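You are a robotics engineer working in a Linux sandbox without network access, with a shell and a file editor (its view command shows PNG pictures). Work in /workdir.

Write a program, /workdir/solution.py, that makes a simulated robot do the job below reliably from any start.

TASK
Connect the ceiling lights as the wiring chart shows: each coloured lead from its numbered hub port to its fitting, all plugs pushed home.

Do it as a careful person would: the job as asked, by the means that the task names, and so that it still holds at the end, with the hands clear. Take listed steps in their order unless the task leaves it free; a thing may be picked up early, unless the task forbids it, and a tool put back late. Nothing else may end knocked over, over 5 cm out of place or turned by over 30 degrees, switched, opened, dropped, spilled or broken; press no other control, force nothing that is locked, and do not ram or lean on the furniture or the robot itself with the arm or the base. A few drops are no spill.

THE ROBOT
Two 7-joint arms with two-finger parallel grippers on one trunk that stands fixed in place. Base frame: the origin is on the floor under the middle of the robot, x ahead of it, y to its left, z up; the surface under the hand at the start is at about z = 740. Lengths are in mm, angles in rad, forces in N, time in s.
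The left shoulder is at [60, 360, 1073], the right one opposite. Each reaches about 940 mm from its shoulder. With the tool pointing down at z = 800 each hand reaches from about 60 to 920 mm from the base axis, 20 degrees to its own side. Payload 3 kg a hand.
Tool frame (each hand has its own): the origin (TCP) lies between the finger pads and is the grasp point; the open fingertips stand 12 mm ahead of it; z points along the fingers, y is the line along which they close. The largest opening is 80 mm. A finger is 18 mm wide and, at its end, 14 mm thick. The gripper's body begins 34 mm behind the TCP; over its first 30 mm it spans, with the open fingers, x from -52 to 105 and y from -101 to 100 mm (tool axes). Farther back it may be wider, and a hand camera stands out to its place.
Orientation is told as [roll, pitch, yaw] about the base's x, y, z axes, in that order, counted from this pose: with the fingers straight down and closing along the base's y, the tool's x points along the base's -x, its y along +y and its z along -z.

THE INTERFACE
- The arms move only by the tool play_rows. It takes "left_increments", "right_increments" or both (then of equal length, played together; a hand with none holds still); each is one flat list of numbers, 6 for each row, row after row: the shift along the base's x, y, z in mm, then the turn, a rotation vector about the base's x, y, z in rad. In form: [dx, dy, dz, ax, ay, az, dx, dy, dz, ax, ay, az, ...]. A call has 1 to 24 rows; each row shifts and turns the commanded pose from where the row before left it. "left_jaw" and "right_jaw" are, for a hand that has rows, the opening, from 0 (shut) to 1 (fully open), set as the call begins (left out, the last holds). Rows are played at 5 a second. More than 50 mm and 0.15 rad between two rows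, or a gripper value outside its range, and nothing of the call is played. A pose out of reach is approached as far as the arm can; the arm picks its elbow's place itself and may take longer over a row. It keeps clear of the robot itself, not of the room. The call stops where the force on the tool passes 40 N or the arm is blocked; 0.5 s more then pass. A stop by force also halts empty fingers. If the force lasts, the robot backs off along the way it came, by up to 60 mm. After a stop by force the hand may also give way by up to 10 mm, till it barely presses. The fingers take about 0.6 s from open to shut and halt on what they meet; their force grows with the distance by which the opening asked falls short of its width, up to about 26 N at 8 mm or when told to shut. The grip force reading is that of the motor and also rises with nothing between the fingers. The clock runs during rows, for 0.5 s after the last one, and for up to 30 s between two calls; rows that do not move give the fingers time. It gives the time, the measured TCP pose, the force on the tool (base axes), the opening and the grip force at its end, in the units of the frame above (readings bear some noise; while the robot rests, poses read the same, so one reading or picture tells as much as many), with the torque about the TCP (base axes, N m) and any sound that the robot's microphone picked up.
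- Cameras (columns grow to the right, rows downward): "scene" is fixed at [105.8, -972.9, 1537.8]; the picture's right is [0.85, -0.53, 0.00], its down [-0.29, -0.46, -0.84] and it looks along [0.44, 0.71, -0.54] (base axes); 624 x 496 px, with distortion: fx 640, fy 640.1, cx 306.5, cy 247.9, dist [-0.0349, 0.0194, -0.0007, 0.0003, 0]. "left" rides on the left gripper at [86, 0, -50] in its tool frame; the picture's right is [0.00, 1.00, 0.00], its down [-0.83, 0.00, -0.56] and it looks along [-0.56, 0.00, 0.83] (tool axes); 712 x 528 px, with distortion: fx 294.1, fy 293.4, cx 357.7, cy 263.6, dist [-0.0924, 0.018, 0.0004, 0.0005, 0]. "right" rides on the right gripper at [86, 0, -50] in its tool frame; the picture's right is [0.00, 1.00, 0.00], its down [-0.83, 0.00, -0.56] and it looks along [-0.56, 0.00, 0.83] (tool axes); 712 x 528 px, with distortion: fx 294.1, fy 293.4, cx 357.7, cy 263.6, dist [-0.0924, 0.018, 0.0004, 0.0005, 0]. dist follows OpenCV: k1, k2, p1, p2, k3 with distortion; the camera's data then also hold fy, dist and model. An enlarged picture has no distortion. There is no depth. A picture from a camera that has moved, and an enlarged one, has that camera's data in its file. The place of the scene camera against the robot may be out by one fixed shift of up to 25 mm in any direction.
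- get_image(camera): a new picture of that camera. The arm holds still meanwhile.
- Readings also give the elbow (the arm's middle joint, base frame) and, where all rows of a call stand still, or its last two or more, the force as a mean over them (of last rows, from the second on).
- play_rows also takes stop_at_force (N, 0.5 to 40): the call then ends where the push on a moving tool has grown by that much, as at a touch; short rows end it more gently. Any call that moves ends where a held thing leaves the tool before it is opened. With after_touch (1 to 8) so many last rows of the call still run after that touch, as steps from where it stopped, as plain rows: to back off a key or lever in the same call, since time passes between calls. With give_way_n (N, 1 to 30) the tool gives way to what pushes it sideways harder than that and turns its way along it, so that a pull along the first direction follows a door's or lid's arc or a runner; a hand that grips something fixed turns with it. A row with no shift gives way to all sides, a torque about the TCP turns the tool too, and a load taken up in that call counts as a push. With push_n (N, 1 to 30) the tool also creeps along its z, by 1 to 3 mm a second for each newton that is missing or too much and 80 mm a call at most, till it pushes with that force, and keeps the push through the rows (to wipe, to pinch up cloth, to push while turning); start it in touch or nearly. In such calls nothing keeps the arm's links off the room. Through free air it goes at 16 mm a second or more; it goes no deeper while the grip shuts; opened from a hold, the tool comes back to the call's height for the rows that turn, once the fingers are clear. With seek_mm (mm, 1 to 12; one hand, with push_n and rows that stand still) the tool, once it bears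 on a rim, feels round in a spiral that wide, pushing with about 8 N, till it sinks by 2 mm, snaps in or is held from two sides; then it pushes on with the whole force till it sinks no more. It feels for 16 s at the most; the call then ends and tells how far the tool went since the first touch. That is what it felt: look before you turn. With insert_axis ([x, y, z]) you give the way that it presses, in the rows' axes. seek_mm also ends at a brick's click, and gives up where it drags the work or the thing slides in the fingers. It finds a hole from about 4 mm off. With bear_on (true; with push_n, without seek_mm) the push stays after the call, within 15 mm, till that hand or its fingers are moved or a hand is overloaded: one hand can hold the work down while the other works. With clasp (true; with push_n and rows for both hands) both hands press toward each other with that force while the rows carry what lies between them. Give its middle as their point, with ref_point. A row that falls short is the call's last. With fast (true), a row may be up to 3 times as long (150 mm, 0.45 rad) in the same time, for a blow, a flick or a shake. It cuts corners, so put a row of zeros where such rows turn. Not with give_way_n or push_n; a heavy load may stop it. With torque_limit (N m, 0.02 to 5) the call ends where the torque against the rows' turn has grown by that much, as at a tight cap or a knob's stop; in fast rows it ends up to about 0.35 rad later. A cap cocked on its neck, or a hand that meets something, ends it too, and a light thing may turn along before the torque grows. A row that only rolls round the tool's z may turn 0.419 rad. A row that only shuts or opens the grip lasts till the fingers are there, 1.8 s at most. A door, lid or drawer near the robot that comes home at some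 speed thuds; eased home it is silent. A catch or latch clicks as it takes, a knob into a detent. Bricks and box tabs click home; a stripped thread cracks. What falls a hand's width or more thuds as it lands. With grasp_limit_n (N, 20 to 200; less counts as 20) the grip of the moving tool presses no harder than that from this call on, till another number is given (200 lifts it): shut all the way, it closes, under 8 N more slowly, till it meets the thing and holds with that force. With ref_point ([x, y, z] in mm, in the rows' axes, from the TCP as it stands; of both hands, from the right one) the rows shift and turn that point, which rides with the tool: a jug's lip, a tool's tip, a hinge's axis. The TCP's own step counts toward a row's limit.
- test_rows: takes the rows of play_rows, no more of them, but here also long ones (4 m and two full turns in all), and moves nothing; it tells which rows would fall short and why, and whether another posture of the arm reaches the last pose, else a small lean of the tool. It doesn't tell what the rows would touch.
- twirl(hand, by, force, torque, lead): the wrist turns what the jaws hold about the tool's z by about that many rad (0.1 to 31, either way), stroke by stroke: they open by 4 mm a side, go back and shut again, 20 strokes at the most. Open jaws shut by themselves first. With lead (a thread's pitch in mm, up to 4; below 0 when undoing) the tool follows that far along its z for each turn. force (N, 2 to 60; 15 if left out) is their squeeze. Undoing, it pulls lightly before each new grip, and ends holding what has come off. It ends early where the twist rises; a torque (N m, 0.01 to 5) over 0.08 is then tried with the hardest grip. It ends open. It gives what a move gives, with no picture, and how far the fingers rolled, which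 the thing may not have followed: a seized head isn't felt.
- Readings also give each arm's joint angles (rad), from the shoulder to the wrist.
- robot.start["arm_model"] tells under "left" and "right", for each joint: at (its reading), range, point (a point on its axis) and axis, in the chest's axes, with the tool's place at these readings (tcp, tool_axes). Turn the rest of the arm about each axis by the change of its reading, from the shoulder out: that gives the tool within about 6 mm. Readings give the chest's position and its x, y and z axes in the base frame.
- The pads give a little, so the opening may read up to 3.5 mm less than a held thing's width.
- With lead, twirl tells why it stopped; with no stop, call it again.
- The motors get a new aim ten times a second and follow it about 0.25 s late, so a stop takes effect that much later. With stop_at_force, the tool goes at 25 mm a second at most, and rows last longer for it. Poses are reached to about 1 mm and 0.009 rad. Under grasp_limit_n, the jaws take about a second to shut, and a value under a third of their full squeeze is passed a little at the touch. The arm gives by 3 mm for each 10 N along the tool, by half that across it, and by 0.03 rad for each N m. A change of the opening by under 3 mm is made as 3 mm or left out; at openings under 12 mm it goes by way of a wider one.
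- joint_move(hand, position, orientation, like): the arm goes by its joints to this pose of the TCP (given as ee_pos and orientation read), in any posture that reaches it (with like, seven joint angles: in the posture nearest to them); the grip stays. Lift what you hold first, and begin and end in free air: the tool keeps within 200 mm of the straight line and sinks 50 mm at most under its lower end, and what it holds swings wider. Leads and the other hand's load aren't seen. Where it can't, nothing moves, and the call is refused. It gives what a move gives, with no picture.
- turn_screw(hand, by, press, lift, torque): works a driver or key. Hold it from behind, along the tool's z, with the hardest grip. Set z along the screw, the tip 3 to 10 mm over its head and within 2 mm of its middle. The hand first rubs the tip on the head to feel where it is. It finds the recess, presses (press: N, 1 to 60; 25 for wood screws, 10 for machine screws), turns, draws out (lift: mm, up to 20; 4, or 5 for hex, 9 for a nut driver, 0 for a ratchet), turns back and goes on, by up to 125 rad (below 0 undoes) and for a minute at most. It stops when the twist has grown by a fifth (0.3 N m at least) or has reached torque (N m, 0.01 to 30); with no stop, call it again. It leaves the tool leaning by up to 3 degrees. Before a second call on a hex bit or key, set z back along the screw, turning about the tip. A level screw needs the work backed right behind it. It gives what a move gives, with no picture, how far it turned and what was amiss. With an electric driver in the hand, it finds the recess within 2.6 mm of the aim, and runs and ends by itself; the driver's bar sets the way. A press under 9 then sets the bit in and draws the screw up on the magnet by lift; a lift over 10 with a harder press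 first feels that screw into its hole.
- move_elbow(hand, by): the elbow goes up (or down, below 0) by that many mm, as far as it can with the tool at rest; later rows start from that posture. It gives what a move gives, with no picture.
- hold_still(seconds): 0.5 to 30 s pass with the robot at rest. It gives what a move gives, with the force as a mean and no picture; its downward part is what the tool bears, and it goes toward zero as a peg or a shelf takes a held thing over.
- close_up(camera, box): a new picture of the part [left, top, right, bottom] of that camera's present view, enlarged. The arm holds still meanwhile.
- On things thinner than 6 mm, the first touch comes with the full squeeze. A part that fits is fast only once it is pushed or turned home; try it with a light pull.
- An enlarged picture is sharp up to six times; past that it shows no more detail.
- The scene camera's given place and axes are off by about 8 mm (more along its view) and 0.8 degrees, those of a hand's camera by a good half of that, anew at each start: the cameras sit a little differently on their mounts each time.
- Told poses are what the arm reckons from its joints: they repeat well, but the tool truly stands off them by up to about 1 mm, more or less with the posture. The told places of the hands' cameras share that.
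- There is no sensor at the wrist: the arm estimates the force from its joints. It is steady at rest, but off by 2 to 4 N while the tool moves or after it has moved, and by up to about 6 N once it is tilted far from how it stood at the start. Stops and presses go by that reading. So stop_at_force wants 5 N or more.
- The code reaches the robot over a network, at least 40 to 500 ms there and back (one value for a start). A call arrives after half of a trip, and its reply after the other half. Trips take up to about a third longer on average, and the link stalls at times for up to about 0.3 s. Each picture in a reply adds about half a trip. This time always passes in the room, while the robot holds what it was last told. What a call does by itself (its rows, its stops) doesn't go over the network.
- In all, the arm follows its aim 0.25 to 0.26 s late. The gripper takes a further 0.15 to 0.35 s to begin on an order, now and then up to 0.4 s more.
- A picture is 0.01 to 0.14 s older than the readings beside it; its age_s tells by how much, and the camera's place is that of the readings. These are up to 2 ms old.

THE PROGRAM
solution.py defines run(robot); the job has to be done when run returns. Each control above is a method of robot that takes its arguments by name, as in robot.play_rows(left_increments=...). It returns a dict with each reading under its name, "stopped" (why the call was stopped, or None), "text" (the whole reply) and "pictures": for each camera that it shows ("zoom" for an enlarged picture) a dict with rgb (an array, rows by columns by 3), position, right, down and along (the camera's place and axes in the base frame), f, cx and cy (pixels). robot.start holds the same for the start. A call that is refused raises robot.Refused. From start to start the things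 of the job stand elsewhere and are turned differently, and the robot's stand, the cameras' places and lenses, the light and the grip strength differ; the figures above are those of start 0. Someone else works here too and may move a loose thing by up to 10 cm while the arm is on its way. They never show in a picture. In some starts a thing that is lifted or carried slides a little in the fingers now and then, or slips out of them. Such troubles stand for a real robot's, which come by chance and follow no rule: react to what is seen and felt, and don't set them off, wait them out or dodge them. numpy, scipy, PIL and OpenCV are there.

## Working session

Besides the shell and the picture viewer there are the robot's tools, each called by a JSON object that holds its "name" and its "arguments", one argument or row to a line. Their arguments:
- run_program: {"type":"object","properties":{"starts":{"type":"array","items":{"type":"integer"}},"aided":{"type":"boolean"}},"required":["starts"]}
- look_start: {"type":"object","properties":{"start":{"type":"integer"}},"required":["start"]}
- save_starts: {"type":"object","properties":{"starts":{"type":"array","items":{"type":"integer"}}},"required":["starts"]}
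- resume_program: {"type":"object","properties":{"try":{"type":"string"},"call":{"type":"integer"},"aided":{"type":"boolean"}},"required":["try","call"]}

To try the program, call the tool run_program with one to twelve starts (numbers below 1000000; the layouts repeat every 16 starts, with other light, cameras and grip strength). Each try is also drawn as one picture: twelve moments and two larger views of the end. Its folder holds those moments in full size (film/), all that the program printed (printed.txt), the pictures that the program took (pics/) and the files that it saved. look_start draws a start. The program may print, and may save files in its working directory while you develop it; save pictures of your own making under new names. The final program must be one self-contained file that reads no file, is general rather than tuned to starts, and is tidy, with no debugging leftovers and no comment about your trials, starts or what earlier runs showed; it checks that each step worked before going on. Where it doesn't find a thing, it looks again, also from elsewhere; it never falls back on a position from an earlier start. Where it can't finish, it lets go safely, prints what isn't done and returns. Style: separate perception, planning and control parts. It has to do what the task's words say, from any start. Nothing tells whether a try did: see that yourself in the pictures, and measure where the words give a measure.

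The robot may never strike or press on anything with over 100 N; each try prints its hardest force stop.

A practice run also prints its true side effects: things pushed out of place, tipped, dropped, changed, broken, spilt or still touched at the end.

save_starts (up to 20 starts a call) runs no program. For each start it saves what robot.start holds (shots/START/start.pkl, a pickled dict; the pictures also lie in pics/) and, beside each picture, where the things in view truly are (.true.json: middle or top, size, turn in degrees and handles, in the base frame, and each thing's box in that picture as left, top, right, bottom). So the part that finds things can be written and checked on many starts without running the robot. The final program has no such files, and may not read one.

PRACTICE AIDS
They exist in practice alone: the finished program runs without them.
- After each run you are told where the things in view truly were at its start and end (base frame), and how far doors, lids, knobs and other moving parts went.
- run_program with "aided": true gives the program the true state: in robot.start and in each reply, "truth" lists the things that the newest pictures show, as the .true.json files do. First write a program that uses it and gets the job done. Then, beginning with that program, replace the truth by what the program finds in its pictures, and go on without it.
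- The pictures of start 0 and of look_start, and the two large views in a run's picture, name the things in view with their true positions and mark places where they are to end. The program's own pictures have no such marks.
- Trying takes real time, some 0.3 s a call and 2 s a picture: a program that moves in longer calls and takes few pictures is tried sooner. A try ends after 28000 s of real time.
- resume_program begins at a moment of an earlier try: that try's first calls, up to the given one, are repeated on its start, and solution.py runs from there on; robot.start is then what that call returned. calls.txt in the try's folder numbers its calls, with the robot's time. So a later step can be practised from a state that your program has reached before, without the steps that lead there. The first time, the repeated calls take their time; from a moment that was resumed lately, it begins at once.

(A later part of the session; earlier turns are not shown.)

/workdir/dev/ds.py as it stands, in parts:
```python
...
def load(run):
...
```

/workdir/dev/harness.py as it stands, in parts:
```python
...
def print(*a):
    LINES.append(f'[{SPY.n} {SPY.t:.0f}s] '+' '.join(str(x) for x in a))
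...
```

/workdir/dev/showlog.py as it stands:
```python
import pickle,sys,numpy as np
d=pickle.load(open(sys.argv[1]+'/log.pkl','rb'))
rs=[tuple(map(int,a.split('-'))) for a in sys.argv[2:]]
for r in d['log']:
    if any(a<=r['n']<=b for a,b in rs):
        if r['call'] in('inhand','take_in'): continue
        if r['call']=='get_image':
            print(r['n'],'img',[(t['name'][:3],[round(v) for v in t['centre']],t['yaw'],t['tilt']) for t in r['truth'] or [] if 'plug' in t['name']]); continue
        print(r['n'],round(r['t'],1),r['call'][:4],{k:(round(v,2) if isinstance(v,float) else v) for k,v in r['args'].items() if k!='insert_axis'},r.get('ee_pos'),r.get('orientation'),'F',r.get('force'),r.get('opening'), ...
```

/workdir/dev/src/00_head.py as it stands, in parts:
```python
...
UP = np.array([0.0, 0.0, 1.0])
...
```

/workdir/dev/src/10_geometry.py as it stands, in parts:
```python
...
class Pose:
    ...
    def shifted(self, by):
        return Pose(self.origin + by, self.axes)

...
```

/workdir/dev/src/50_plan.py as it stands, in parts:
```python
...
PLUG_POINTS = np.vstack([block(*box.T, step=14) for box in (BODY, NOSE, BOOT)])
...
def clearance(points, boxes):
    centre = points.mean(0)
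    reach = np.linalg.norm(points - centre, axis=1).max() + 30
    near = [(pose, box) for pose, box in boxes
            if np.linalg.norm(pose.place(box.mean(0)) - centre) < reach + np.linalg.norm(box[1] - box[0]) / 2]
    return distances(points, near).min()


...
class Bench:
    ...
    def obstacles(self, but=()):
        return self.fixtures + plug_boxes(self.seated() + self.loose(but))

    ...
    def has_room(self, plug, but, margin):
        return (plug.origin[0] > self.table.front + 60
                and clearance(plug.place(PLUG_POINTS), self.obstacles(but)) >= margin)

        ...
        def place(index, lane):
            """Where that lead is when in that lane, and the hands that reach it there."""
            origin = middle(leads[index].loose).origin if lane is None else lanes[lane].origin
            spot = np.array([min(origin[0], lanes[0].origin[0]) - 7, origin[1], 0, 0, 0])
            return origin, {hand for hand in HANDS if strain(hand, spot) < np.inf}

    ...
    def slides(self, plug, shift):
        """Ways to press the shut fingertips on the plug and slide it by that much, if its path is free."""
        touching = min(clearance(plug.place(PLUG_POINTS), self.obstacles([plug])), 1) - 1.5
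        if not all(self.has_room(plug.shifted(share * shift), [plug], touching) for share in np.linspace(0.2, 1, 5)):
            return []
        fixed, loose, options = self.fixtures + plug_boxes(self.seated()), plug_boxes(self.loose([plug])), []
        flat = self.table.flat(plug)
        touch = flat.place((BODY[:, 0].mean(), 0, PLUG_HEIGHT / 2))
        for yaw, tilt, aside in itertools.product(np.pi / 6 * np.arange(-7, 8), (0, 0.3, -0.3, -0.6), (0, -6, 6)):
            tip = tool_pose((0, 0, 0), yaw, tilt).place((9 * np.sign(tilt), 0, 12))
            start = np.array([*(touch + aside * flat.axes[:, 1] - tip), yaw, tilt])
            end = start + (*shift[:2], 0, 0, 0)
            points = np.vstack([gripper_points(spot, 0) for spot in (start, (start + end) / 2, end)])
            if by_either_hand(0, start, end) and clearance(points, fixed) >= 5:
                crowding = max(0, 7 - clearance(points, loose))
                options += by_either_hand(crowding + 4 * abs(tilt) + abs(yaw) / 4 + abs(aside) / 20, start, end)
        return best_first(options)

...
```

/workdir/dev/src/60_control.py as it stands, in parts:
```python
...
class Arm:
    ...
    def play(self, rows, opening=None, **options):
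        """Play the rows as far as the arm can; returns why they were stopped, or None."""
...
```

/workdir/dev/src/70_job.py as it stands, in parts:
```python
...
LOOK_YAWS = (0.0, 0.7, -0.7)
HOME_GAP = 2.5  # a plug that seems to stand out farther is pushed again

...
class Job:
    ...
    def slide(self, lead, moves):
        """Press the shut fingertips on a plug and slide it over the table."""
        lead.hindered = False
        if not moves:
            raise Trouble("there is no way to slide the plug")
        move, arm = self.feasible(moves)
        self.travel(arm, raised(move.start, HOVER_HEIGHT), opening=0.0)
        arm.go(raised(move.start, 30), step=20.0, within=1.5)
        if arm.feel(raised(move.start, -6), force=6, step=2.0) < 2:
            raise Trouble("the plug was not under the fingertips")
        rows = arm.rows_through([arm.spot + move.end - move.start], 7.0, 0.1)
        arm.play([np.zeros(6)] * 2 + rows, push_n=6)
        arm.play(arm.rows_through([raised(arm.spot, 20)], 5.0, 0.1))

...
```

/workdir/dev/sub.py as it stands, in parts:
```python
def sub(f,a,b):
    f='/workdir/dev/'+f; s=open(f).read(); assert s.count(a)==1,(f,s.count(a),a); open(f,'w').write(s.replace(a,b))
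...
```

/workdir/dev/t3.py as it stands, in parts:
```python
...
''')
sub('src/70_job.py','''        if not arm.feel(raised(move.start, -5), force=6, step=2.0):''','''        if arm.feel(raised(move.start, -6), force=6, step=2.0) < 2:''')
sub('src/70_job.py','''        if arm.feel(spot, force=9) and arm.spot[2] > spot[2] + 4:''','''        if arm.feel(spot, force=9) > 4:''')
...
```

```bash
cd /workdir; cat > /tmp/q.py <<'E'
import pickle,numpy as np
def T(r): return [(float(l.split()[1]),l.split()[3]) for l in open(f'runs/{r}/calls.txt')]
a,b=T('044_start5008'),T('045_start5008')
d={x['n']:x for x in pickle.load(open('runs/045_start5008/log.pkl','rb'))['log'] if x['call'] not in('take_in','inhand')}
print('kinds differ',[i+1 for i in range(461) if a[i][1]!=b[i][1]][:10])
for i in range(1,461):
    da,db=a[i][0]-a[i-1][0],b[i][0]-b[i-1][0]
    if abs(da-db)>0.55 and a[i][1]=='play_rows' and a[i-1][1]=='play_rows': print(i+1,round(da,1),round(db,1),{k:v for k,v in d[i+1]['args'].items() if k!='insert_axis'},d[i+1].get('force'))
print('largest forces in all harness runs')
import glob
R=[]
for r in glob.glob('runs/04[0-35]_*'):
    for x in pickle.load(open(r+'/log.pkl','rb'))['log']:
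        if 'force' in x: R.append((round(float(np.linalg.norm(x['force'])),1),r[5:],x['n'],x['force'],{k:v for k,v in x['args'].items() if k!='insert_axis'}))
for r in sorted(R,key=lambda r:-r[0])[:8]: print(r)
print('non-push')
for r in sorted([r for r in R if r[4].get('push_n',0)<10],key=lambda r:-r[0])[:8]: print(r)
E
python /tmp/q.py; cat runs/045_start5008/lines.txt | grep -v inhand | cut -c1-100 | head -50
```

```text
kinds differ [141, 142, 155, 156, 157, 158, 159, 165, 166, 167]
42 1.5 2.2 {} [-1.3, 0.3, 0.3]
141 2.1 0.2 {'camera': 'left'} None
144 2.7 5.6 {'left_jaw': 0.0} [-1.4, -0.1, 1.0]
145 5.7 1.9 {} [-0.7, -0.1, 0.2]
148 1.9 3.7 {'stop_at_force': 6} [-1.4, 1.2, 3.0]
149 3.3 1.7 {'left_jaw': 0.8375} [-1.4, 1.2, 2.7]
150 1.9 1.1 {} [-1.0, 0.5, -0.2]
151 1.1 1.7 {'left_jaw': 1.0} [-1.3, 0.3, 0.9]
152 1.9 1.3 {} [-0.8, 0.0, -1.3]
153 1.6 2.9 {'left_jaw': 1.0} [0.3, -1.8, 0.9]
154 4.9 2.2 {'right_jaw': 1.0} [-0.3, 0.1, 0.2]
155 1.8 0.2 {'camera': 'right'} None
159 1.3 5.2 {} None
160 4.4 1.8 {'left_jaw': 0.0} [0.5, -0.1, 1.5]
161 2.1 1.3 {} [-1.1, 0.1, 1.7]
162 1.5 4.4 {'stop_at_force': 6} [-0.6, 0.4, 1.9]
168 1.9 4.5 {} None
171 2.7 0.2 {'camera': 'left'} None
172 5.6 1.9 {'left_jaw': 1.0} [-1.1, 0.5, 0.3]
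174 4.7 5.7 {'left_jaw': 0.0} [-0.4, 0.5, 1.9]
175 2.9 2.3 {} [-0.5, 0.4, -0.5]
176 2.5 4.7 {} [-1.3, 1.4, -0.3]
178 1.9 2.5 {} [0.3, 0.0, 1.4]
179 1.1 3.4 {'stop_at_force': 6} [0.5, -0.5, 3.4]
182 3.5 1.9 {'left_jaw': 1.0} [-0.8, -0.5, 0.3]
183 2.1 1.3 {} [-1.7, 0.4, 0.3]
187 1.3 4.0 {} None
188 4.6 1.6 {'right_jaw': 0.0} [0.8, 0.3, 0.5]
189 1.9 1.3 {} [1.1, 0.2, 0.3]
190 1.4 4.5 {'stop_at_force': 6} [0.9, -1.0, -0.1]
196 1.7 3.2 {} None
199 2.6 0.2 {'camera': 'right'} None
200 5.7 1.9 {'right_jaw': 1.0} [1.0, -0.3, 1.3]
202 4.7 5.7 {'right_jaw': 0.0} [0.4, -0.3, 0.2]
204 2.5 4.7 {} [-0.1, 0.1, -1.6]
205 3.3 2.5 {} [0.1, -1.6, -1.8]
206 1.7 2.5 {} [2.1, -0.8, 0.2]
207 1.1 3.4 {'stop_at_force': 6} [1.0, 0.4, 0.7]
230 2.3 5.5 {'left_jaw': 1.0} [-0.5, 0.1, 0.6]
235 2.0 4.1 {'right_jaw': 1.0} [0.3, 1.2, -0.3]
248 4.7 2.4 {'right_jaw': 1.0} [-0.1, -0.1, 0.1]
249 1.8 2.9 {'left_jaw': 1.0} [-1.1, -0.1, 0.1]
265 2.8 0.9 {} [-0.3, 0.3, 0.7]
266 1.3 2.7 {'stop_at_force': 9} [0.0, 0.3, 2.0]
268 2.0 1.4 {} [0.7, -0.6, -0.6]
272 3.8 2.2 {'stop_at_force': 6} [-1.7, -0.1, 0.5]
273 1.9 3.2 {'push_n': 20, 'seek_mm': 5} [-5.4, 0.0, 2.0]
275 1.1 1.7 {} [-0.9, 0.4, -0.1]
276 4.7 1.1 {} [0.4, -0.6, -0.6]
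277 1.9 4.7 {'left_jaw': 1.0} [-0.6, -1.7, 0.6]
281 1.2 4.8 {'left_jaw': 1.0} [-1.4, -1.0, 1.4]
284 2.7 2.1 {'left_jaw': np.float64(0.4875)} [-0.9, 0.3, 1.8]
285 1.3 2.7 {'stop_at_force': 9} [-2.1, -1.1, 2.1]
287 2.7 1.3 {} [0.0, -0.8, -1.5]
291 3.5 2.0 {'stop_at_force': 6} [-1.5, 0.7, 1.5]
292 1.9 3.7 {'push_n': 20, 'seek_mm': 5} [-5.1, -0.4, 1.9]
294 1.1 1.9 {} [-0.1, -0.8, -0.3]
295 4.7 1.1 {} [-1.2, 0.4, 1.3]
296 1.9 4.6 {'left_jaw': 1.0} [0.3, -1.2, -0.1]
297 3.0 1.9 {'left_jaw': 1.0} [-0.8, -0.4, 1.0]
302 4.3 1.3 {} [0.2, -0.5, -0.2]
303 1.9 4.3 {'stop_at_force': 6} [0.2, 0.8, 0.7]
310 2.2 4.7 {'right_jaw': 1.0} [0.4, 1.3, 0.3]
313 2.9 1.6 {'right_jaw': np.float64(0.4875)} [1.2, 1.4, 1.7]
314 1.1 2.7 {'stop_at_force': 9} [1.0, 1.3, 1.8]
316 2.2 1.4 {} [1.1, 2.4, 0.5]
322 1.9 2.5 {'right_jaw': 0.45} [0.2, 0.7, 1.6]
323 0.9 1.7 {} [2.9, 0.7, -0.4]
325 4.7 1.2 {} [2.4, 0.9, -0.3]
326 1.9 4.9 {'right_jaw': 1.0} [1.9, 0.5, -0.3]
330 1.3 4.7 {'right_jaw': 1.0} [1.9, 0.9, 1.5]
333 2.8 1.6 {'right_jaw': np.float64(0.4875)} [1.1, 0.7, 0.8]
334 1.3 2.7 {'stop_at_force': 9} [1.8, 1.6, 1.9]
336 2.7 1.5 {} [2.0, 2.0, -0.6]
340 3.7 2.3 {'stop_at_force': 6} [0.3, 0.1, -1.2]
341 1.8 3.6 {'push_n': 20, 'seek_mm': 5} [-1.2, 1.1, 0.2]
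343 1.1 1.9 {} [0.7, -0.3, 0.1]
344 4.7 1.1 {} [1.2, 1.6, -0.8]
345 1.9 4.7 {'right_jaw': 1.0} [0.2, 0.1, -2.7]
346 2.5 1.9 {'right_jaw': 1.0} [-0.1, -0.1, 0.3]
350 1.4 3.5 {'left_jaw': 0.0} [-2.2, 0.7, 1.2]
351 4.2 1.3 {} [-1.2, -1.0, 2.5]
352 1.9 4.1 {'stop_at_force': 6} [-0.2, -0.1, 2.1]
359 2.1 4.7 {'left_jaw': 1.0} [0.2, 1.1, 1.1]
363 1.5 2.6 {'stop_at_force': 9} [0.4, -0.9, 2.7]
364 2.1 1.3 {'left_jaw': 0.0} [0.3, -0.7, 2.6]
365 4.6 2.1 {} [-0.9, -0.4, 0.3]
369 3.3 2.0 {'stop_at_force': 6} [-1.5, 0.1, 1.1]
370 1.9 3.7 {'push_n': 20, 'seek_mm': 5} [-4.0, -0.2, 1.0]
372 1.0 1.9 {} [0.1, -0.7, 0.4]
373 4.7 1.1 {} [-0.6, -1.2, 0.4]
374 1.9 4.7 {'left_jaw': 1.0} [0.4, -1.3, 0.8]
380 2.7 1.6 {'left_jaw': np.float64(0.4875)} [-0.5, -0.8, 1.9]
381 1.2 2.7 {'stop_at_force': 9} [0.5, 0.2, 1.9]
383 3.5 1.3 {} [-0.4, -1.7, -1.4]
389 1.7 2.8 {'left_jaw': 0.45} [-1.9, -0.3, 2.9]
390 0.9 1.7 {} [0.2, -0.1, 0.8]
392 4.6 1.0 {} [-0.7, -0.5, 0.1]
393 1.9 4.7 {'left_jaw': 1.0} [-0.3, -0.7, 0.7]
394 2.5 1.9 {'left_jaw': 1.0} [-0.7, -0.4, 1.3]
399 4.5 1.3 {} [1.9, 0.0, 0.2]
400 1.8 4.1 {'stop_at_force': 6} [1.6, 1.2, 0.3]
407 2.2 4.7 {'right_jaw': 1.0} [0.1, 1.1, 1.8]
410 2.7 2.1 {'right_jaw': np.float64(0.4875)} [1.4, 1.1, 1.8]
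411 1.3 2.7 {'stop_at_force': 9} [1.5, 1.8, 2.0]
412 2.1 1.3 {'right_jaw': 0.0} [1.5, 1.8, 2.2]
413 4.7 2.1 {} [0.6, 1.4, -0.4]
418 2.7 3.5 {'push_n': 20, 'seek_mm': 5} [0.2, -0.7, 1.9]
420 0.8 1.7 {} [1.4, 1.2, 0.3]
largest forces in all harness runs
(29.6, '041_start208', 379, [-27.5, 7.8, 7.5], {'push_n': 25})
(29.1, '042_start216', 343, [-26.9, 11.0, 2.0], {'push_n': 25})
(28.6, '043_start305', 354, [-26.2, 9.4, 6.6], {'push_n': 25})
(28.5, '041_start208', 300, [-27.3, 3.6, 7.4], {'push_n': 25})
(28.3, '042_start220', 231, [-27.5, 3.5, 5.8], {'push_n': 25})
(28.3, '043_start417', 407, [-26.7, -7.9, 5.2], {'push_n': 25})
(28.3, '042_start219', 341, [-27.2, 6.4, 4.2], {'push_n': 25})
(28.2, '040_start13', 245, [-25.8, 5.8, 9.7], {'push_n': 25})
non-push
(23.1, '043_start395', 77, [4.4, -0.3, 22.7], {'push_n': 6})
(22.6, '042_start219', 77, [6.7, -0.7, 21.6], {'push_n': 6})
(20.9, '041_start212', 51, [3.9, -0.5, 20.5], {'push_n': 6})
(19.5, '043_start100', 51, [6.0, 0.2, 18.6], {'push_n': 6})
(17.7, '042_start223', 78, [5.5, 1.6, 16.7], {'push_n': 6})
(17.3, '043_start356', 51, [-0.9, 0.8, 17.3], {'push_n': 6})
(16.1, '042_start220', 76, [0.8, 0.0, 16.1], {'push_n': 6})
(12.0, '040_start10', 77, [3.4, -0.5, 11.5], {'push_n': 6})
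[35 72s] slide white [635.6, -51.9, 770.1, 0.0, 0.0] [-12.  -6.]
[45 98s] slide white [623.1, -58.0, 770.1, 0.0, 0.0] [ 4. -3.]
[54 115s] slide white [627.1, -60.6, 770.1, 0.0, 0.0] [12. 18.]
[63 132s] slide white [638.9, -44.3, 770.1, 0.0, 0.0] [-14. -10.]
[72 150s] slide white [626.7, -54.6, 770.1, 0.0, 0.0] [12. 15.]
[81 168s] slide white [639.2, -41.2, 770.1, 0.0, 0.0] [-4.  8.]
[90 186s] carry white x1 [584.3, -80.7, 756.1, -1.0, -0.0] [ 61. 130.]
[110 231s] slide black [684.1, 165.1, 770.1, 0.5, 0.0] [-23. -14.]
[119 251s] carry black x2 [648.9, 143.5, 756.1, 2.0, -0.0] [  -3. -336.]
[137 297s] carry white x2 [659.4, 29.6, 756.1, -0.1, 0.0] [-14. 162.]
[158 348s] slide blue [614.3, 353.2, 770.1, 0.0, 0.0] [-5. 26.]
[167 368s] carry blue x2 [607.4, 399.7, 756.1, -3.0, 0.0] [  38. -318.]
[186 417s] slide red [640.4, -457.0, 770.1, 0.0, 0.0] [ 6. 27.]
[195 434s] carry red x2 [651.1, -410.6, 756.1, 2.9, 0.0] [ -5. 328.]
[213 477s] carry red x2 [647.3, -83.5, 756.1, -3.2, -0.0] [ -2. 440.]
[232 530s] carry blue x2 [649.2, 81.9, 756.1, -0.0, 0.0] [  -3. -440.]
[250 576s] slide white [653.8, 170.4, 770.1, -1.6, 0.0] [  0. -26.]
[259 599s] insert white port 1 [646.3, 153.6, 758.8, -3.2, -0.4] [100. -76.]
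[273 629s]    gap 9.7 sk -1.8 snap
[279 640s] insert white the white downlight [653.6, 226.4, 758.8, -2.5, -0.4] [ 93. -45.]
[292 669s]    gap 9.9 sk -1.5 snap
[299 684s] slide black [650.4, -172.8, 770.1, 0.0, 0.0] [ 0. 26.]
[308 699s] insert black port 4 [642.2, -155.3, 758.8, 3.2, -0.4] [104.  77.]
[321 728s]    gap 8.7 st 0.7 snap
[328 741s] insert black the black downlight [664.6, -223.4, 758.8, 2.6, -0.4] [82. 42.]
[341 769s]    gap 9.5 sk 0.6 snap
[348 783s] slide red [645.9, 336.7, 770.1, -1.6, 0.0] [ -0. -26.]
[357 804s] insert red port 2 [637.5, 318.1, 758.8, -3.2, -0.4] [ 109. -293.]
[370 836s]    gap 10.2 sk -1.0 snap
[376 847s] insert red the exit sign [636.7, 300.4, 758.8, -2.1, -0.4] [109.  -4.]
[388 873s]    gap 7.1 st -1.9 snap
[396 888s] slide blue [646.0, -338.9, 770.1, 0.0, 0.0] [-1. 26.]
[405 904s] insert blue port 3 [637.9, -320.5, 758.8, 3.2, -0.4] [108. 294.]
[418 936s]    gap 9.9 sk 0.3 snap
[424 948s] insert blue the presence sensor [637.3, -295.6, 758.8, 2.1, -0.4] [109.  -2.]
[436 975s]    gap 9.4 sk 0.8 snap
[442 986s] check the presence sensor -1.4
[444 988s] check the black downlight -1.2
[446 990s] check port 4 -1.4
[448 992s] check port 3 -1.1
[450 994s] check port 2 -1.3
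[453 1001s] check port 1 -0.4
[455 1004s] check the white downlight -0.3
[457 1006s] check the exit sign -0.9
[461 1012s] All leads are connected.
[461 1012s] ALL HOME
```

```bash
cd /workdir; paste <(sed -n 36,46p runs/044_start5008/calls.txt) <(sed -n 36,46p runs/045_start5008/calls.txt); python dev/showlog.py runs/045_start5008 37-44 | cut -c1-170; for a in "043_start395 74-78" "041_start212 48-52" "042_start223 76-79"; do set -- $a; echo $1; python dev/showlog.py runs/$1 $2 | cut -c1-130; done; grep -h '^\[\(69\|70\|71\|45\) ' runs/043_start395/lines.txt runs/041_start212/lines.txt runs/042_start223/lines.txt
```

```text
36 80.0 s play_rows	36 80.2 s play_rows
37 80.2 s test_rows	37 80.5 s test_rows
38 84.0 s play_rows	38 84.9 s play_rows
39 85.3 s play_rows	39 86.2 s play_rows
40 89.9 s play_rows	40 90.5 s play_rows
41 91.4 s play_rows	41 92.0 s play_rows
42 92.9 s play_rows	42 94.2 s play_rows
43 94.6 s play_rows	43 96.0 s play_rows
44 96.2 s play_rows	44 97.6 s play_rows
45 96.4 s get_image	45 97.8 s get_image
46 101.6 s test_rows	46 101.4 s test_rows
37 80.2 test {} None None F None None None   
38 84.9 play {'left_jaw': 0.0} [635.7, -50.9, 845.0] [0.003, 0.0, -0.005] F [0.3, 0.3, 1.6] 0.0 21.9   
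39 86.2 play {} [636.1, -51.8, 799.9] [-0.003, 0.0, 0.004] F [-1.2, 0.0, 2.1] 0.0 21.9   
40 90.5 play {'stop_at_force': 6} [636.3, -52.2, 769.8] [-0.002, 0.002, 0.0] F [-0.3, -0.4, 2.4] 0.0 22.2 stopped in row 18 (left hand): the force on the tool changed by 
41 92.0 play {'push_n': 6} [624.5, -57.5, 769.8] [-0.002, 0.0, 0.0] F [1.6, 0.5, 3.4] 0.0 22.1   
42 94.2 play {} [623.2, -59.8, 787.6] [0.009, 0.004, 0.0] F [-1.3, 0.3, 0.3] 0.0 22.0   
43 96.0 play {} [622.9, -58.7, 879.6] [0.0, 0.002, 0.0] F [0.2, 0.3, -0.4] 0.0 22.1   
44 97.6 play {'left_jaw': 1.0} [587.7, -60.8, 895.5] [-0.005, 0.099, 0.0] F [-0.5, 0.0, 0.5] 80.0 0.1   
043_start395
74 172.0 play {'left_jaw': 0.0} [744.2, 105.6, 847.8] [0.0, 0.599, -3.138] F [0.3, 0.0, 2.5] 0.0 29.6   
75 173.3 play {} [744.5, 104.4, 802.8] [0.0, 0.597, 3.138] F [-0.4, -0.8, 3.2] 0.0 30.1   
76 177.7 play {'stop_at_force': 6} [744.8, 104.3, 773.0] [0.003, 0.6, 3.142] F [0.6, 0.3, 1.6] 0.0 29.1 stopped in row 18 (left ha
77 181.0 play {'push_n': 6} [681.1, 101.0, 773.0] [0.002, 0.616, -3.141] F [4.4, -0.3, 22.7] 0.0 29.2   
78 182.6 play {} [678.1, 101.8, 782.4] [-0.005, 0.606, 3.138] F [0.4, 0.0, -0.4] 0.0 29.9   
041_start212
48 101.5 play {'left_jaw': 0.0} [737.3, 82.3, 849.4] [0.002, 0.601, 3.142] F [0.2, -1.3, 2.3] 0.0 27.1   
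49 102.6 play {} [736.0, 82.0, 803.4] [0.002, 0.599, -3.14] F [0.3, -0.2, 1.0] 0.0 27.0   
50 106.8 play {'stop_at_force': 6} [736.2, 81.7, 773.2] [0.002, 0.599, -3.14] F [-0.3, -0.7, 1.3] 0.0 26.9 stopped in row 18 (left
51 109.5 play {'push_n': 6} [685.0, 78.9, 773.3] [0.0, 0.609, -3.138] F [3.9, -0.5, 20.5] 0.0 26.7   
52 110.9 play {} [682.0, 79.5, 782.9] [-0.005, 0.595, -3.139] F [0.0, -0.8, 1.5] 0.0 27.1   
042_start223
76 172.4 play {} [754.0, -61.4, 803.7] [0.009, 0.6, -3.131] F [0.3, 0.5, -1.3] 0.0 20.0   
77 176.8 play {'stop_at_force': 6} [753.9, -60.3, 773.4] [-0.005, 0.599, 3.135] F [1.4, 0.5, -1.2] 0.0 19.7 stopped in row 18 (rig
78 179.7 play {'push_n': 6} [715.1, -85.5, 773.3] [-0.007, 0.613, 3.136] F [5.5, 1.6, 16.7] 0.0 20.5   
79 181.2 play {} [711.6, -88.3, 780.7] [0.007, 0.602, -3.138] F [1.2, -0.3, -1.9] 0.0 19.9   
[71 161s] slide black [744.4, 104.8, 772.8, -3.1, -0.6] [-74.  -3.]
[45 91s] slide black [736.5, 82.4, 773.6, -3.1, -0.6] [-61.  -2.]
[45 97s] carry black x2 [610.0, 122.5, 756.8, 1.4, -0.0] [  37. -315.]
```

```bash
cd /workdir; cat > /tmp/q.py <<'E'
a=[(float(l.split()[1]),l.split()[3]) for l in open('runs/044_start5008/calls.txt')]
s=''
for i in range(34,441):
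    k=a[i][1]
    if k=='test_rows': s+=f'\n{i+1}: T '
    elif k=='get_image': s+='img '
    else: s+=f'{a[i][0]-a[i-1][0]:.1f} '
print(s)
E
python /tmp/q.py
```

```text
img 8.3 
37: T 3.8 1.3 4.6 1.5 1.5 1.7 1.6 img 
46: T 1.6 1.2 4.6 1.5 1.5 1.7 1.3 img 
55: T 1.8 1.2 4.5 1.9 1.5 2.0 1.4 img 
64: T 1.8 1.3 4.5 1.7 1.5 1.8 1.2 img 
73: T 1.6 1.2 4.5 1.7 1.5 1.8 1.2 img 
82: T 2.2 1.3 4.5 1.5 1.5 1.8 1.3 img 
91: T 2.9 img 1.6 2.7 1.7 2.2 4.7 1.1 2.5 2.4 1.9 1.1 2.1 1.7 4.7 1.9 img 6.2 img 
111: T 2.1 1.3 4.5 1.8 1.5 1.5 1.9 img 8.0 
121: T 4.3 img 1.8 2.7 5.7 1.9 3.5 2.0 3.4 1.7 1.1 1.7 1.5 4.6 1.9 img 8.1 
139: T 4.7 2.1 img 1.9 2.7 5.7 1.9 2.2 1.9 3.3 1.9 1.1 1.9 1.6 4.9 1.8 img 
157: T 1.9 1.3 4.4 2.1 1.5 1.4 1.1 img 
166: T 4.8 1.9 img 1.9 2.7 5.6 2.3 4.7 2.9 2.5 3.2 1.9 1.1 1.9 1.5 3.5 2.1 img 
185: T 1.6 1.3 4.6 1.9 1.4 1.4 1.8 img 
194: T 4.8 1.7 img 1.9 2.6 5.7 2.3 4.7 2.5 2.5 3.3 1.7 1.1 1.9 1.3 1.9 img 7.8 img 7.1 img 
216: T 1.3 img 2.0 2.7 5.6 1.9 4.3 1.9 3.1 1.7 1.1 1.9 1.3 2.3 img 8.8 
233: T 4.8 2.0 img 1.9 2.7 5.7 2.0 4.3 1.9 3.3 1.8 1.1 1.9 1.4 4.7 1.8 img 
251: T 3.5 1.3 4.2 1.8 1.6 1.3 3.5 img 
260: T 4.6 2.1 img 2.1 2.8 1.3 1.5 2.0 img 2.4 2.1 3.8 1.9 1.7 1.1 4.7 1.9 img 
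279: T 4.6 1.2 img 1.6 2.7 1.3 1.4 2.7 img 2.3 2.0 3.5 1.9 1.7 1.1 4.7 1.9 3.0 img 
299: T 1.6 1.4 4.3 1.9 1.5 1.2 1.3 img 
308: T 4.7 2.2 img 2.1 2.9 1.1 1.5 2.2 img 2.4 2.6 2.7 2.7 1.9 0.9 0.9 4.7 1.9 img 
328: T 4.7 1.3 img 1.6 2.8 1.3 1.2 2.7 img 2.3 2.1 3.7 1.8 1.8 1.1 4.7 1.9 2.5 img 
348: T 1.5 1.4 4.2 1.9 1.5 1.3 1.3 img 
357: T 4.6 2.1 img 2.1 2.7 1.5 2.1 4.6 img 2.4 2.1 3.3 1.9 1.7 1.0 4.7 1.9 img 
376: T 4.5 img 2.2 2.7 1.2 1.3 3.5 img 2.3 2.9 2.6 2.8 1.7 0.9 1.1 4.6 1.9 2.5 img 
396: T 1.6 1.2 4.5 1.8 1.5 1.3 1.5 img 
405: T 4.7 2.2 img 1.6 2.7 1.3 2.1 4.7 img 2.2 2.4 2.7 2.7 1.9 0.8 1.1 4.7 1.9 img 
425: T 4.5 img 2.1 2.7 1.1 1.3 3.5 img 2.4 1.9 3.8 1.9 1.7 1.0 4.7 2.0 
```

```bash
cd /workdir; cat > solution.py <<'E'
def run(robot):
    print(robot.start.get("stopped"), {k: robot.start[k] for k in ("left_force", "right_force", "left_ee_pos", "right_ee_pos")})
    raise SystemError("probe only")
E
```

```text
(no output)
```

{"name": "resume_program", "arguments": {
  "try": "044_start5008",
  "call": 320
}}

```text
start 5008: the program crashed; ended at 736 s after 0 calls; force stops 1, the hardest at 40 N; side effects: pl black lead b is still touched; picture: runs/046_start5008/film.png
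truly, at the start (base frame, mm): white lead middle [679.0, -192.0, 744.0]; white plug middle [631.0, -46.0, 749.0], turned 29.0 degrees; white plug middle [580.0, -74.0, 749.0], turned 29.0 degrees; red lead middle [788.0, -453.0, 744.0]; red plug middle [647.0, -392.0, 749.0], turned 77.0 degrees; red plug middle [634.0, -449.0, 749.0], turned 77.0 degrees; blue lead middle [750.0, 412.0, 744.0]; blue plug middle [597.0, 415.0, 749.0], turned 100.0 degrees; blue plug middle [607.0, 358.0, 750.0], turned 100.0 degrees; black lead middle [586.0, 275.0, 744.0]; black plug middle [637.0, 130.0, 749.0], turned -149.0 degrees; black plug middle [687.0, 159.0, 749.0], turned -149.0 degrees
truly, at the end (base frame, mm): white lead middle [612.0, 126.0, 755.0]; white plug middle [761.0, 78.0, 770.0], turned -90.0 degrees; white plug middle [761.0, 182.0, 770.0], turned -90.0 degrees; red lead middle [502.0, 356.0, 735.0]; red plug middle [652.0, 343.0, 749.0], turned -89.0 degrees; red plug middle [651.0, 371.0, 749.0], turned -91.0 degrees; blue lead middle [503.0, -359.0, 736.0]; blue plug middle [653.0, -373.0, 749.0], turned -89.0 degrees; blue plug middle [652.0, -345.0, 749.0], turned -91.0 degrees; black lead middle [583.0, -101.0, 749.0]; black plug middle [674.0, -232.0, 749.0], turned -122.0 degrees; black plug middle [762.0, -78.0, 770.0], turned -90.0 degrees; wiring chart middle [1011.0, -89.0, 873.0], turned -88.0 degrees
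None {'left_force': [-0.1, -0.1, 1.3], 'right_force': [-26.3, -5.0, 5.8], 'left_ee_pos': [450.0, 518.7, 1050.8], 'right_ee_pos': [745.8, -77.4, 780.1]}
Traceback (most recent call last):
  File "solution.py", line 3, in run
    raise SystemError("probe only")
SystemError: probe only
```

{"name": "resume_program", "arguments": {
  "try": "044_start5008",
  "call": 156
}}

```text
start 5008: the program crashed; ended at 351 s after 0 calls; force stops 1, the hardest at 40 N; side effects: none; picture: runs/047_start5008/film.png
truly, at the start (base frame, mm): white lead middle [679.0, -192.0, 744.0]; white plug middle [631.0, -46.0, 749.0], turned 29.0 degrees; white plug middle [580.0, -74.0, 749.0], turned 29.0 degrees; red lead middle [788.0, -453.0, 744.0]; red plug middle [647.0, -392.0, 749.0], turned 77.0 degrees; red plug middle [634.0, -449.0, 749.0], turned 77.0 degrees; blue lead middle [750.0, 412.0, 744.0]; blue plug middle [597.0, 415.0, 749.0], turned 100.0 degrees; blue plug middle [607.0, 358.0, 750.0], turned 100.0 degrees; black lead middle [586.0, 275.0, 744.0]; black plug middle [637.0, 130.0, 749.0], turned -149.0 degrees; black plug middle [687.0, 159.0, 749.0], turned -149.0 degrees
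truly, at the end (base frame, mm): white lead middle [501.0, 183.0, 734.0]; white plug middle [658.0, 177.0, 749.0], turned -89.0 degrees; white plug middle [643.0, 206.0, 749.0], turned -91.0 degrees; red lead middle [788.0, -453.0, 744.0]; red plug middle [647.0, -392.0, 749.0], turned 77.0 degrees; red plug middle [634.0, -449.0, 749.0], turned 77.0 degrees; blue lead middle [751.0, 411.0, 744.0]; blue plug middle [597.0, 415.0, 749.0], turned 100.0 degrees; blue plug middle [608.0, 351.0, 749.0], turned 103.0 degrees; black lead middle [502.0, -194.0, 735.0]; black plug middle [652.0, -208.0, 749.0], turned -89.0 degrees; black plug middle [651.0, -179.0, 749.0], turned -91.0 degrees
None {'left_force': [-0.3, -0.2, 1.0], 'right_force': [1.5, -0.4, 0.8], 'left_ee_pos': [582.6, 384.6, 894.7], 'right_ee_pos': [449.5, -520.2, 1050.6]}
Traceback (most recent call last):
  File "solution.py", line 3, in run
    raise SystemError("probe only")
SystemError: probe only
```

{"name": "resume_program", "arguments": {
  "try": "044_start5008",
  "call": 90
}}

```text
start 5008: the program crashed; ended at 190 s after 0 calls; force stops 1, the hardest at 40 N; side effects: none; picture: runs/048_start5008/film.png
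truly, at the start (base frame, mm): white lead middle [679.0, -192.0, 744.0]; white plug middle [631.0, -46.0, 749.0], turned 29.0 degrees; white plug middle [580.0, -74.0, 749.0], turned 29.0 degrees; red lead middle [788.0, -453.0, 744.0]; red plug middle [647.0, -392.0, 749.0], turned 77.0 degrees; red plug middle [634.0, -449.0, 749.0], turned 77.0 degrees; blue lead middle [750.0, 412.0, 744.0]; blue plug middle [597.0, 415.0, 749.0], turned 100.0 degrees; blue plug middle [607.0, 358.0, 750.0], turned 100.0 degrees; black lead middle [586.0, 275.0, 744.0]; black plug middle [637.0, 130.0, 749.0], turned -149.0 degrees; black plug middle [687.0, 159.0, 749.0], turned -149.0 degrees
truly, at the end (base frame, mm): white lead middle [681.0, -183.0, 744.0]; white plug middle [634.0, -29.0, 749.0], turned 27.0 degrees; white plug middle [580.0, -74.0, 749.0], turned 29.0 degrees; red lead middle [788.0, -453.0, 744.0]; red plug middle [647.0, -392.0, 749.0], turned 77.0 degrees; red plug middle [634.0, -449.0, 749.0], turned 77.0 degrees; blue lead middle [750.0, 412.0, 744.0]; blue plug middle [597.0, 415.0, 749.0], turned 100.0 degrees; blue plug middle [607.0, 358.0, 750.0], turned 100.0 degrees; black lead middle [586.0, 275.0, 744.0]; black plug middle [637.0, 130.0, 749.0], turned -149.0 degrees; black plug middle [687.0, 159.0, 749.0], turned -149.0 degrees; wiring chart middle [1011.0, -89.0, 873.0], turned -88.0 degrees
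None {'left_force': [0.2, 0.0, 0.8], 'right_force': [0.9, 0.0, 1.3], 'left_ee_pos': [588.3, -55.4, 895.5], 'right_ee_pos': [449.2, -520.0, 1050.4]}
Traceback (most recent call last):
  File "solution.py", line 3, in run
    raise SystemError("probe only")
SystemError: probe only
```

{"name": "resume_program", "arguments": {
  "try": "044_start5008",
  "call": 59
}}

```text
start 5008: the program crashed; ended at 129 s after 0 calls; force stops 1, the hardest at 40 N; side effects: pl white lead a is still touched; picture: runs/049_start5008/film.png
truly, at the start (base frame, mm): white lead middle [679.0, -192.0, 744.0]; white plug middle [631.0, -46.0, 749.0], turned 29.0 degrees; white plug middle [580.0, -74.0, 749.0], turned 29.0 degrees; red lead middle [788.0, -453.0, 744.0]; red plug middle [647.0, -392.0, 749.0], turned 77.0 degrees; red plug middle [634.0, -449.0, 749.0], turned 77.0 degrees; blue lead middle [750.0, 412.0, 744.0]; blue plug middle [597.0, 415.0, 749.0], turned 100.0 degrees; blue plug middle [607.0, 358.0, 750.0], turned 100.0 degrees; black lead middle [586.0, 275.0, 744.0]; black plug middle [637.0, 130.0, 749.0], turned -149.0 degrees; black plug middle [687.0, 159.0, 749.0], turned -149.0 degrees
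truly, at the end (base frame, mm): white lead middle [681.0, -189.0, 744.0]; white plug middle [635.0, -38.0, 749.0], turned 31.0 degrees; white plug middle [580.0, -74.0, 749.0], turned 29.0 degrees; red lead middle [788.0, -453.0, 744.0]; red plug middle [647.0, -392.0, 749.0], turned 77.0 degrees; red plug middle [634.0, -449.0, 749.0], turned 77.0 degrees; blue lead middle [750.0, 412.0, 744.0]; blue plug middle [597.0, 415.0, 749.0], turned 100.0 degrees; blue plug middle [607.0, 358.0, 750.0], turned 100.0 degrees; black lead middle [586.0, 275.0, 744.0]; black plug middle [637.0, 130.0, 749.0], turned -149.0 degrees; black plug middle [687.0, 159.0, 749.0], turned -149.0 degrees; wiring chart middle [1011.0, -89.0, 873.0], turned -88.0 degrees
None {'left_force': [-2.4, -1.5, 5.9], 'right_force': [0.7, 0.4, 0.3], 'left_ee_pos': [637.9, -43.5, 770.1], 'right_ee_pos': [449.1, -520.0, 1050.3]}
Traceback (most recent call last):
  File "solution.py", line 3, in run
    raise SystemError("probe only")
SystemError: probe only
```

{"name": "resume_program", "arguments": {
  "try": "044_start5008",
  "call": 41
}}

```text
start 5008: the program crashed; ended at 91 s after 0 calls; force stops 0; side effects: pl white lead a is still touched; picture: runs/050_start5008/film.png
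truly, at the start (base frame, mm): white lead middle [679.0, -192.0, 744.0]; white plug middle [631.0, -46.0, 749.0], turned 29.0 degrees; white plug middle [580.0, -74.0, 749.0], turned 29.0 degrees; red lead middle [788.0, -453.0, 744.0]; red plug middle [647.0, -392.0, 749.0], turned 77.0 degrees; red plug middle [634.0, -449.0, 749.0], turned 77.0 degrees; blue lead middle [750.0, 412.0, 744.0]; blue plug middle [597.0, 415.0, 749.0], turned 100.0 degrees; blue plug middle [607.0, 358.0, 750.0], turned 100.0 degrees; black lead middle [586.0, 275.0, 744.0]; black plug middle [637.0, 130.0, 749.0], turned -149.0 degrees; black plug middle [687.0, 159.0, 749.0], turned -149.0 degrees
truly, at the end (base frame, mm): white lead middle [677.0, -194.0, 744.0]; white plug middle [621.0, -53.0, 749.0], turned 29.0 degrees; white plug middle [580.0, -74.0, 749.0], turned 29.0 degrees; red lead middle [788.0, -453.0, 744.0]; red plug middle [647.0, -392.0, 749.0], turned 77.0 degrees; red plug middle [634.0, -449.0, 749.0], turned 77.0 degrees; blue lead middle [750.0, 412.0, 744.0]; blue plug middle [597.0, 415.0, 749.0], turned 100.0 degrees; blue plug middle [607.0, 358.0, 750.0], turned 100.0 degrees; black lead middle [586.0, 275.0, 744.0]; black plug middle [637.0, 130.0, 749.0], turned -149.0 degrees; black plug middle [687.0, 159.0, 749.0], turned -149.0 degrees; wiring chart middle [1011.0, -89.0, 873.0], turned -88.0 degrees
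None {'left_force': [2.1, 1.0, 4.0], 'right_force': [-0.1, 0.5, -0.1], 'left_ee_pos': [623.7, -58.6, 770.1], 'right_ee_pos': [449.1, -520.0, 1050.3]}
Traceback (most recent call last):
  File "solution.py", line 3, in run
    raise SystemError("probe only")
SystemError: probe only
```

{"name": "resume_program", "arguments": {
  "try": "044_start5008",
  "call": 50
}}

```text
start 5008: the program crashed; ended at 111 s after 0 calls; force stops 1, the hardest at 40 N; side effects: pl white lead a is still touched; picture: runs/051_start5008/film.png
truly, at the start (base frame, mm): white lead middle [679.0, -192.0, 744.0]; white plug middle [631.0, -46.0, 749.0], turned 29.0 degrees; white plug middle [580.0, -74.0, 749.0], turned 29.0 degrees; red lead middle [788.0, -453.0, 744.0]; red plug middle [647.0, -392.0, 749.0], turned 77.0 degrees; red plug middle [634.0, -449.0, 749.0], turned 77.0 degrees; blue lead middle [750.0, 412.0, 744.0]; blue plug middle [597.0, 415.0, 749.0], turned 100.0 degrees; blue plug middle [607.0, 358.0, 750.0], turned 100.0 degrees; black lead middle [586.0, 275.0, 744.0]; black plug middle [637.0, 130.0, 749.0], turned -149.0 degrees; black plug middle [687.0, 159.0, 749.0], turned -149.0 degrees
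truly, at the end (base frame, mm): white lead middle [678.0, -195.0, 744.0]; white plug middle [623.0, -54.0, 749.0], turned 31.0 degrees; white plug middle [580.0, -74.0, 749.0], turned 29.0 degrees; red lead middle [788.0, -453.0, 744.0]; red plug middle [647.0, -392.0, 749.0], turned 77.0 degrees; red plug middle [634.0, -449.0, 749.0], turned 77.0 degrees; blue lead middle [750.0, 412.0, 744.0]; blue plug middle [597.0, 415.0, 749.0], turned 100.0 degrees; blue plug middle [607.0, 358.0, 750.0], turned 100.0 degrees; black lead middle [586.0, 275.0, 744.0]; black plug middle [637.0, 130.0, 749.0], turned -149.0 degrees; black plug middle [687.0, 159.0, 749.0], turned -149.0 degrees; wiring chart middle [1011.0, -89.0, 873.0], turned -88.0 degrees
stopped in row 3 (left hand): the force on the tool passed its limit at 40 N (the readings are from after the stop); the commanded pose is now the measured one {'left_force': [-1.7, -0.4, 1.0], 'right_force': [1.0, 0.7, 0.5], 'left_ee_pos': [626.4, -61.1, 770.0], 'right_ee_pos': [449.1, -520.0, 1050.3]}
Traceback (most recent call last):
  File "solution.py", line 3, in run
    raise SystemError("probe only")
SystemError: probe only
```

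```bash
cd /workdir/dev; cat > /tmp/e.py <<'E'
from sub import *
sub('src/70_job.py','''        arm.play([np.zeros(6)] * 2 + rows, push_n=6)
''','''        arm.play([np.r_[-SLIDE_PRESS * UP, 0, 0, 0], np.zeros(6)] + rows)
''')
sub('src/70_job.py','''HOME_GAP = 2.5''','''SLIDE_PRESS = 2.4  # by giving so much, the arm presses with about 8 N
HOME_GAP = 2.5''')
sub('src/50_plan.py','''        touching = min(clearance(plug.place(PLUG_POINTS), self.obstacles([plug])), 1) - 1.5
        if not all(self.has_room(plug.shifted(share * shift), [plug], touching) for share in np.linspace(0.2, 1, 5)):
            return []
''','''        now, *later = (clearance(plug.place(PLUG_POINTS) + share * shift, self.obstacles([plug]))
                       for share in np.linspace(0, 1, 6))
        if min(later) < min(now, 1) - 1.5:
            return []
''')
E
PYTHONPATH=. python /tmp/e.py; ./build.sh; awk 'length>120' src/*.py
cat > slides.py <<'E'
import pickle,glob,re,sys,numpy as np
for pat in sys.argv[1:]:
    R=[]
    for r in sorted(glob.glob('/workdir/runs/'+pat)):
        log=pickle.load(open(r+'/log.pkl','rb'))['log']
        for l in open(r+'/lines.txt'):
            m=re.match(r'\[(\d+) \d+s\] slide (\w+) \[(.*?)\] \[(.*?)\]',l)
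            if not m: continue
            n=int(m[1]); st=np.array(eval(m[3])); sh=np.array([float(v) for v in m[4].split()])
            P=lambda x:np.array([t['centre'][:2] for t in x['truth'] if t['name']==m[2]+' plug'],float)
            im=[x for x in log if x['call']=='get_image' and x.get('truth')]
            a=P([x for x in im if x['n']<=n][-1]); b=P([x for x in im if x['n']>n][0])
            if len(a)<1 or len(b)<1: continue
            p=a[np.linalg.norm(a-st[:2],axis=1).argmin()]; q=b[np.linalg.norm(b-p-sh,axis=1).argmin()]
            f=next((i for i,x in enumerate(log) if x['n']>n and 'stop_at_force' in x.get('args',{})),None)
            R.append((np.linalg.norm(q-p-sh),np.linalg.norm(sh),log[f+1]['force'][2],st[4],r[-12:],n))
    A=np.array([x[:4] for x in R])
    print(pat,len(R),'miss pct 50/80/95',np.percentile(A[:,0],[50,80,95]).round(1),'Fz pct 0/10/50/90/100',np.percentile(A[:,2],[0,10,50,90,100]).round(1))
    print('  worst',[(round(float(x[0])),round(float(x[1])),x[2],float(x[3]),x[4],x[5]) for x in sorted(R,key=lambda x:-x[0])[:4]])
E
python slides.py '04[1-3]_*'
```

```text
1672 solution.py
04[1-3]_* 273 miss pct 50/80/95 [1.4 2.2 4.2] Fz pct 0/10/50/90/100 [ 2.4  4.8  6.1  7.8 22.7]
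  worst [(13, 26, 5.0, 0.0, '041_start215', 35), (9, 50, 6.1, 0.0, '043_start327', 334), (8, 63, 18.6, -0.6, '043_start100', 45), (7, 75, 21.6, -0.6, '042_start219', 71)]
```

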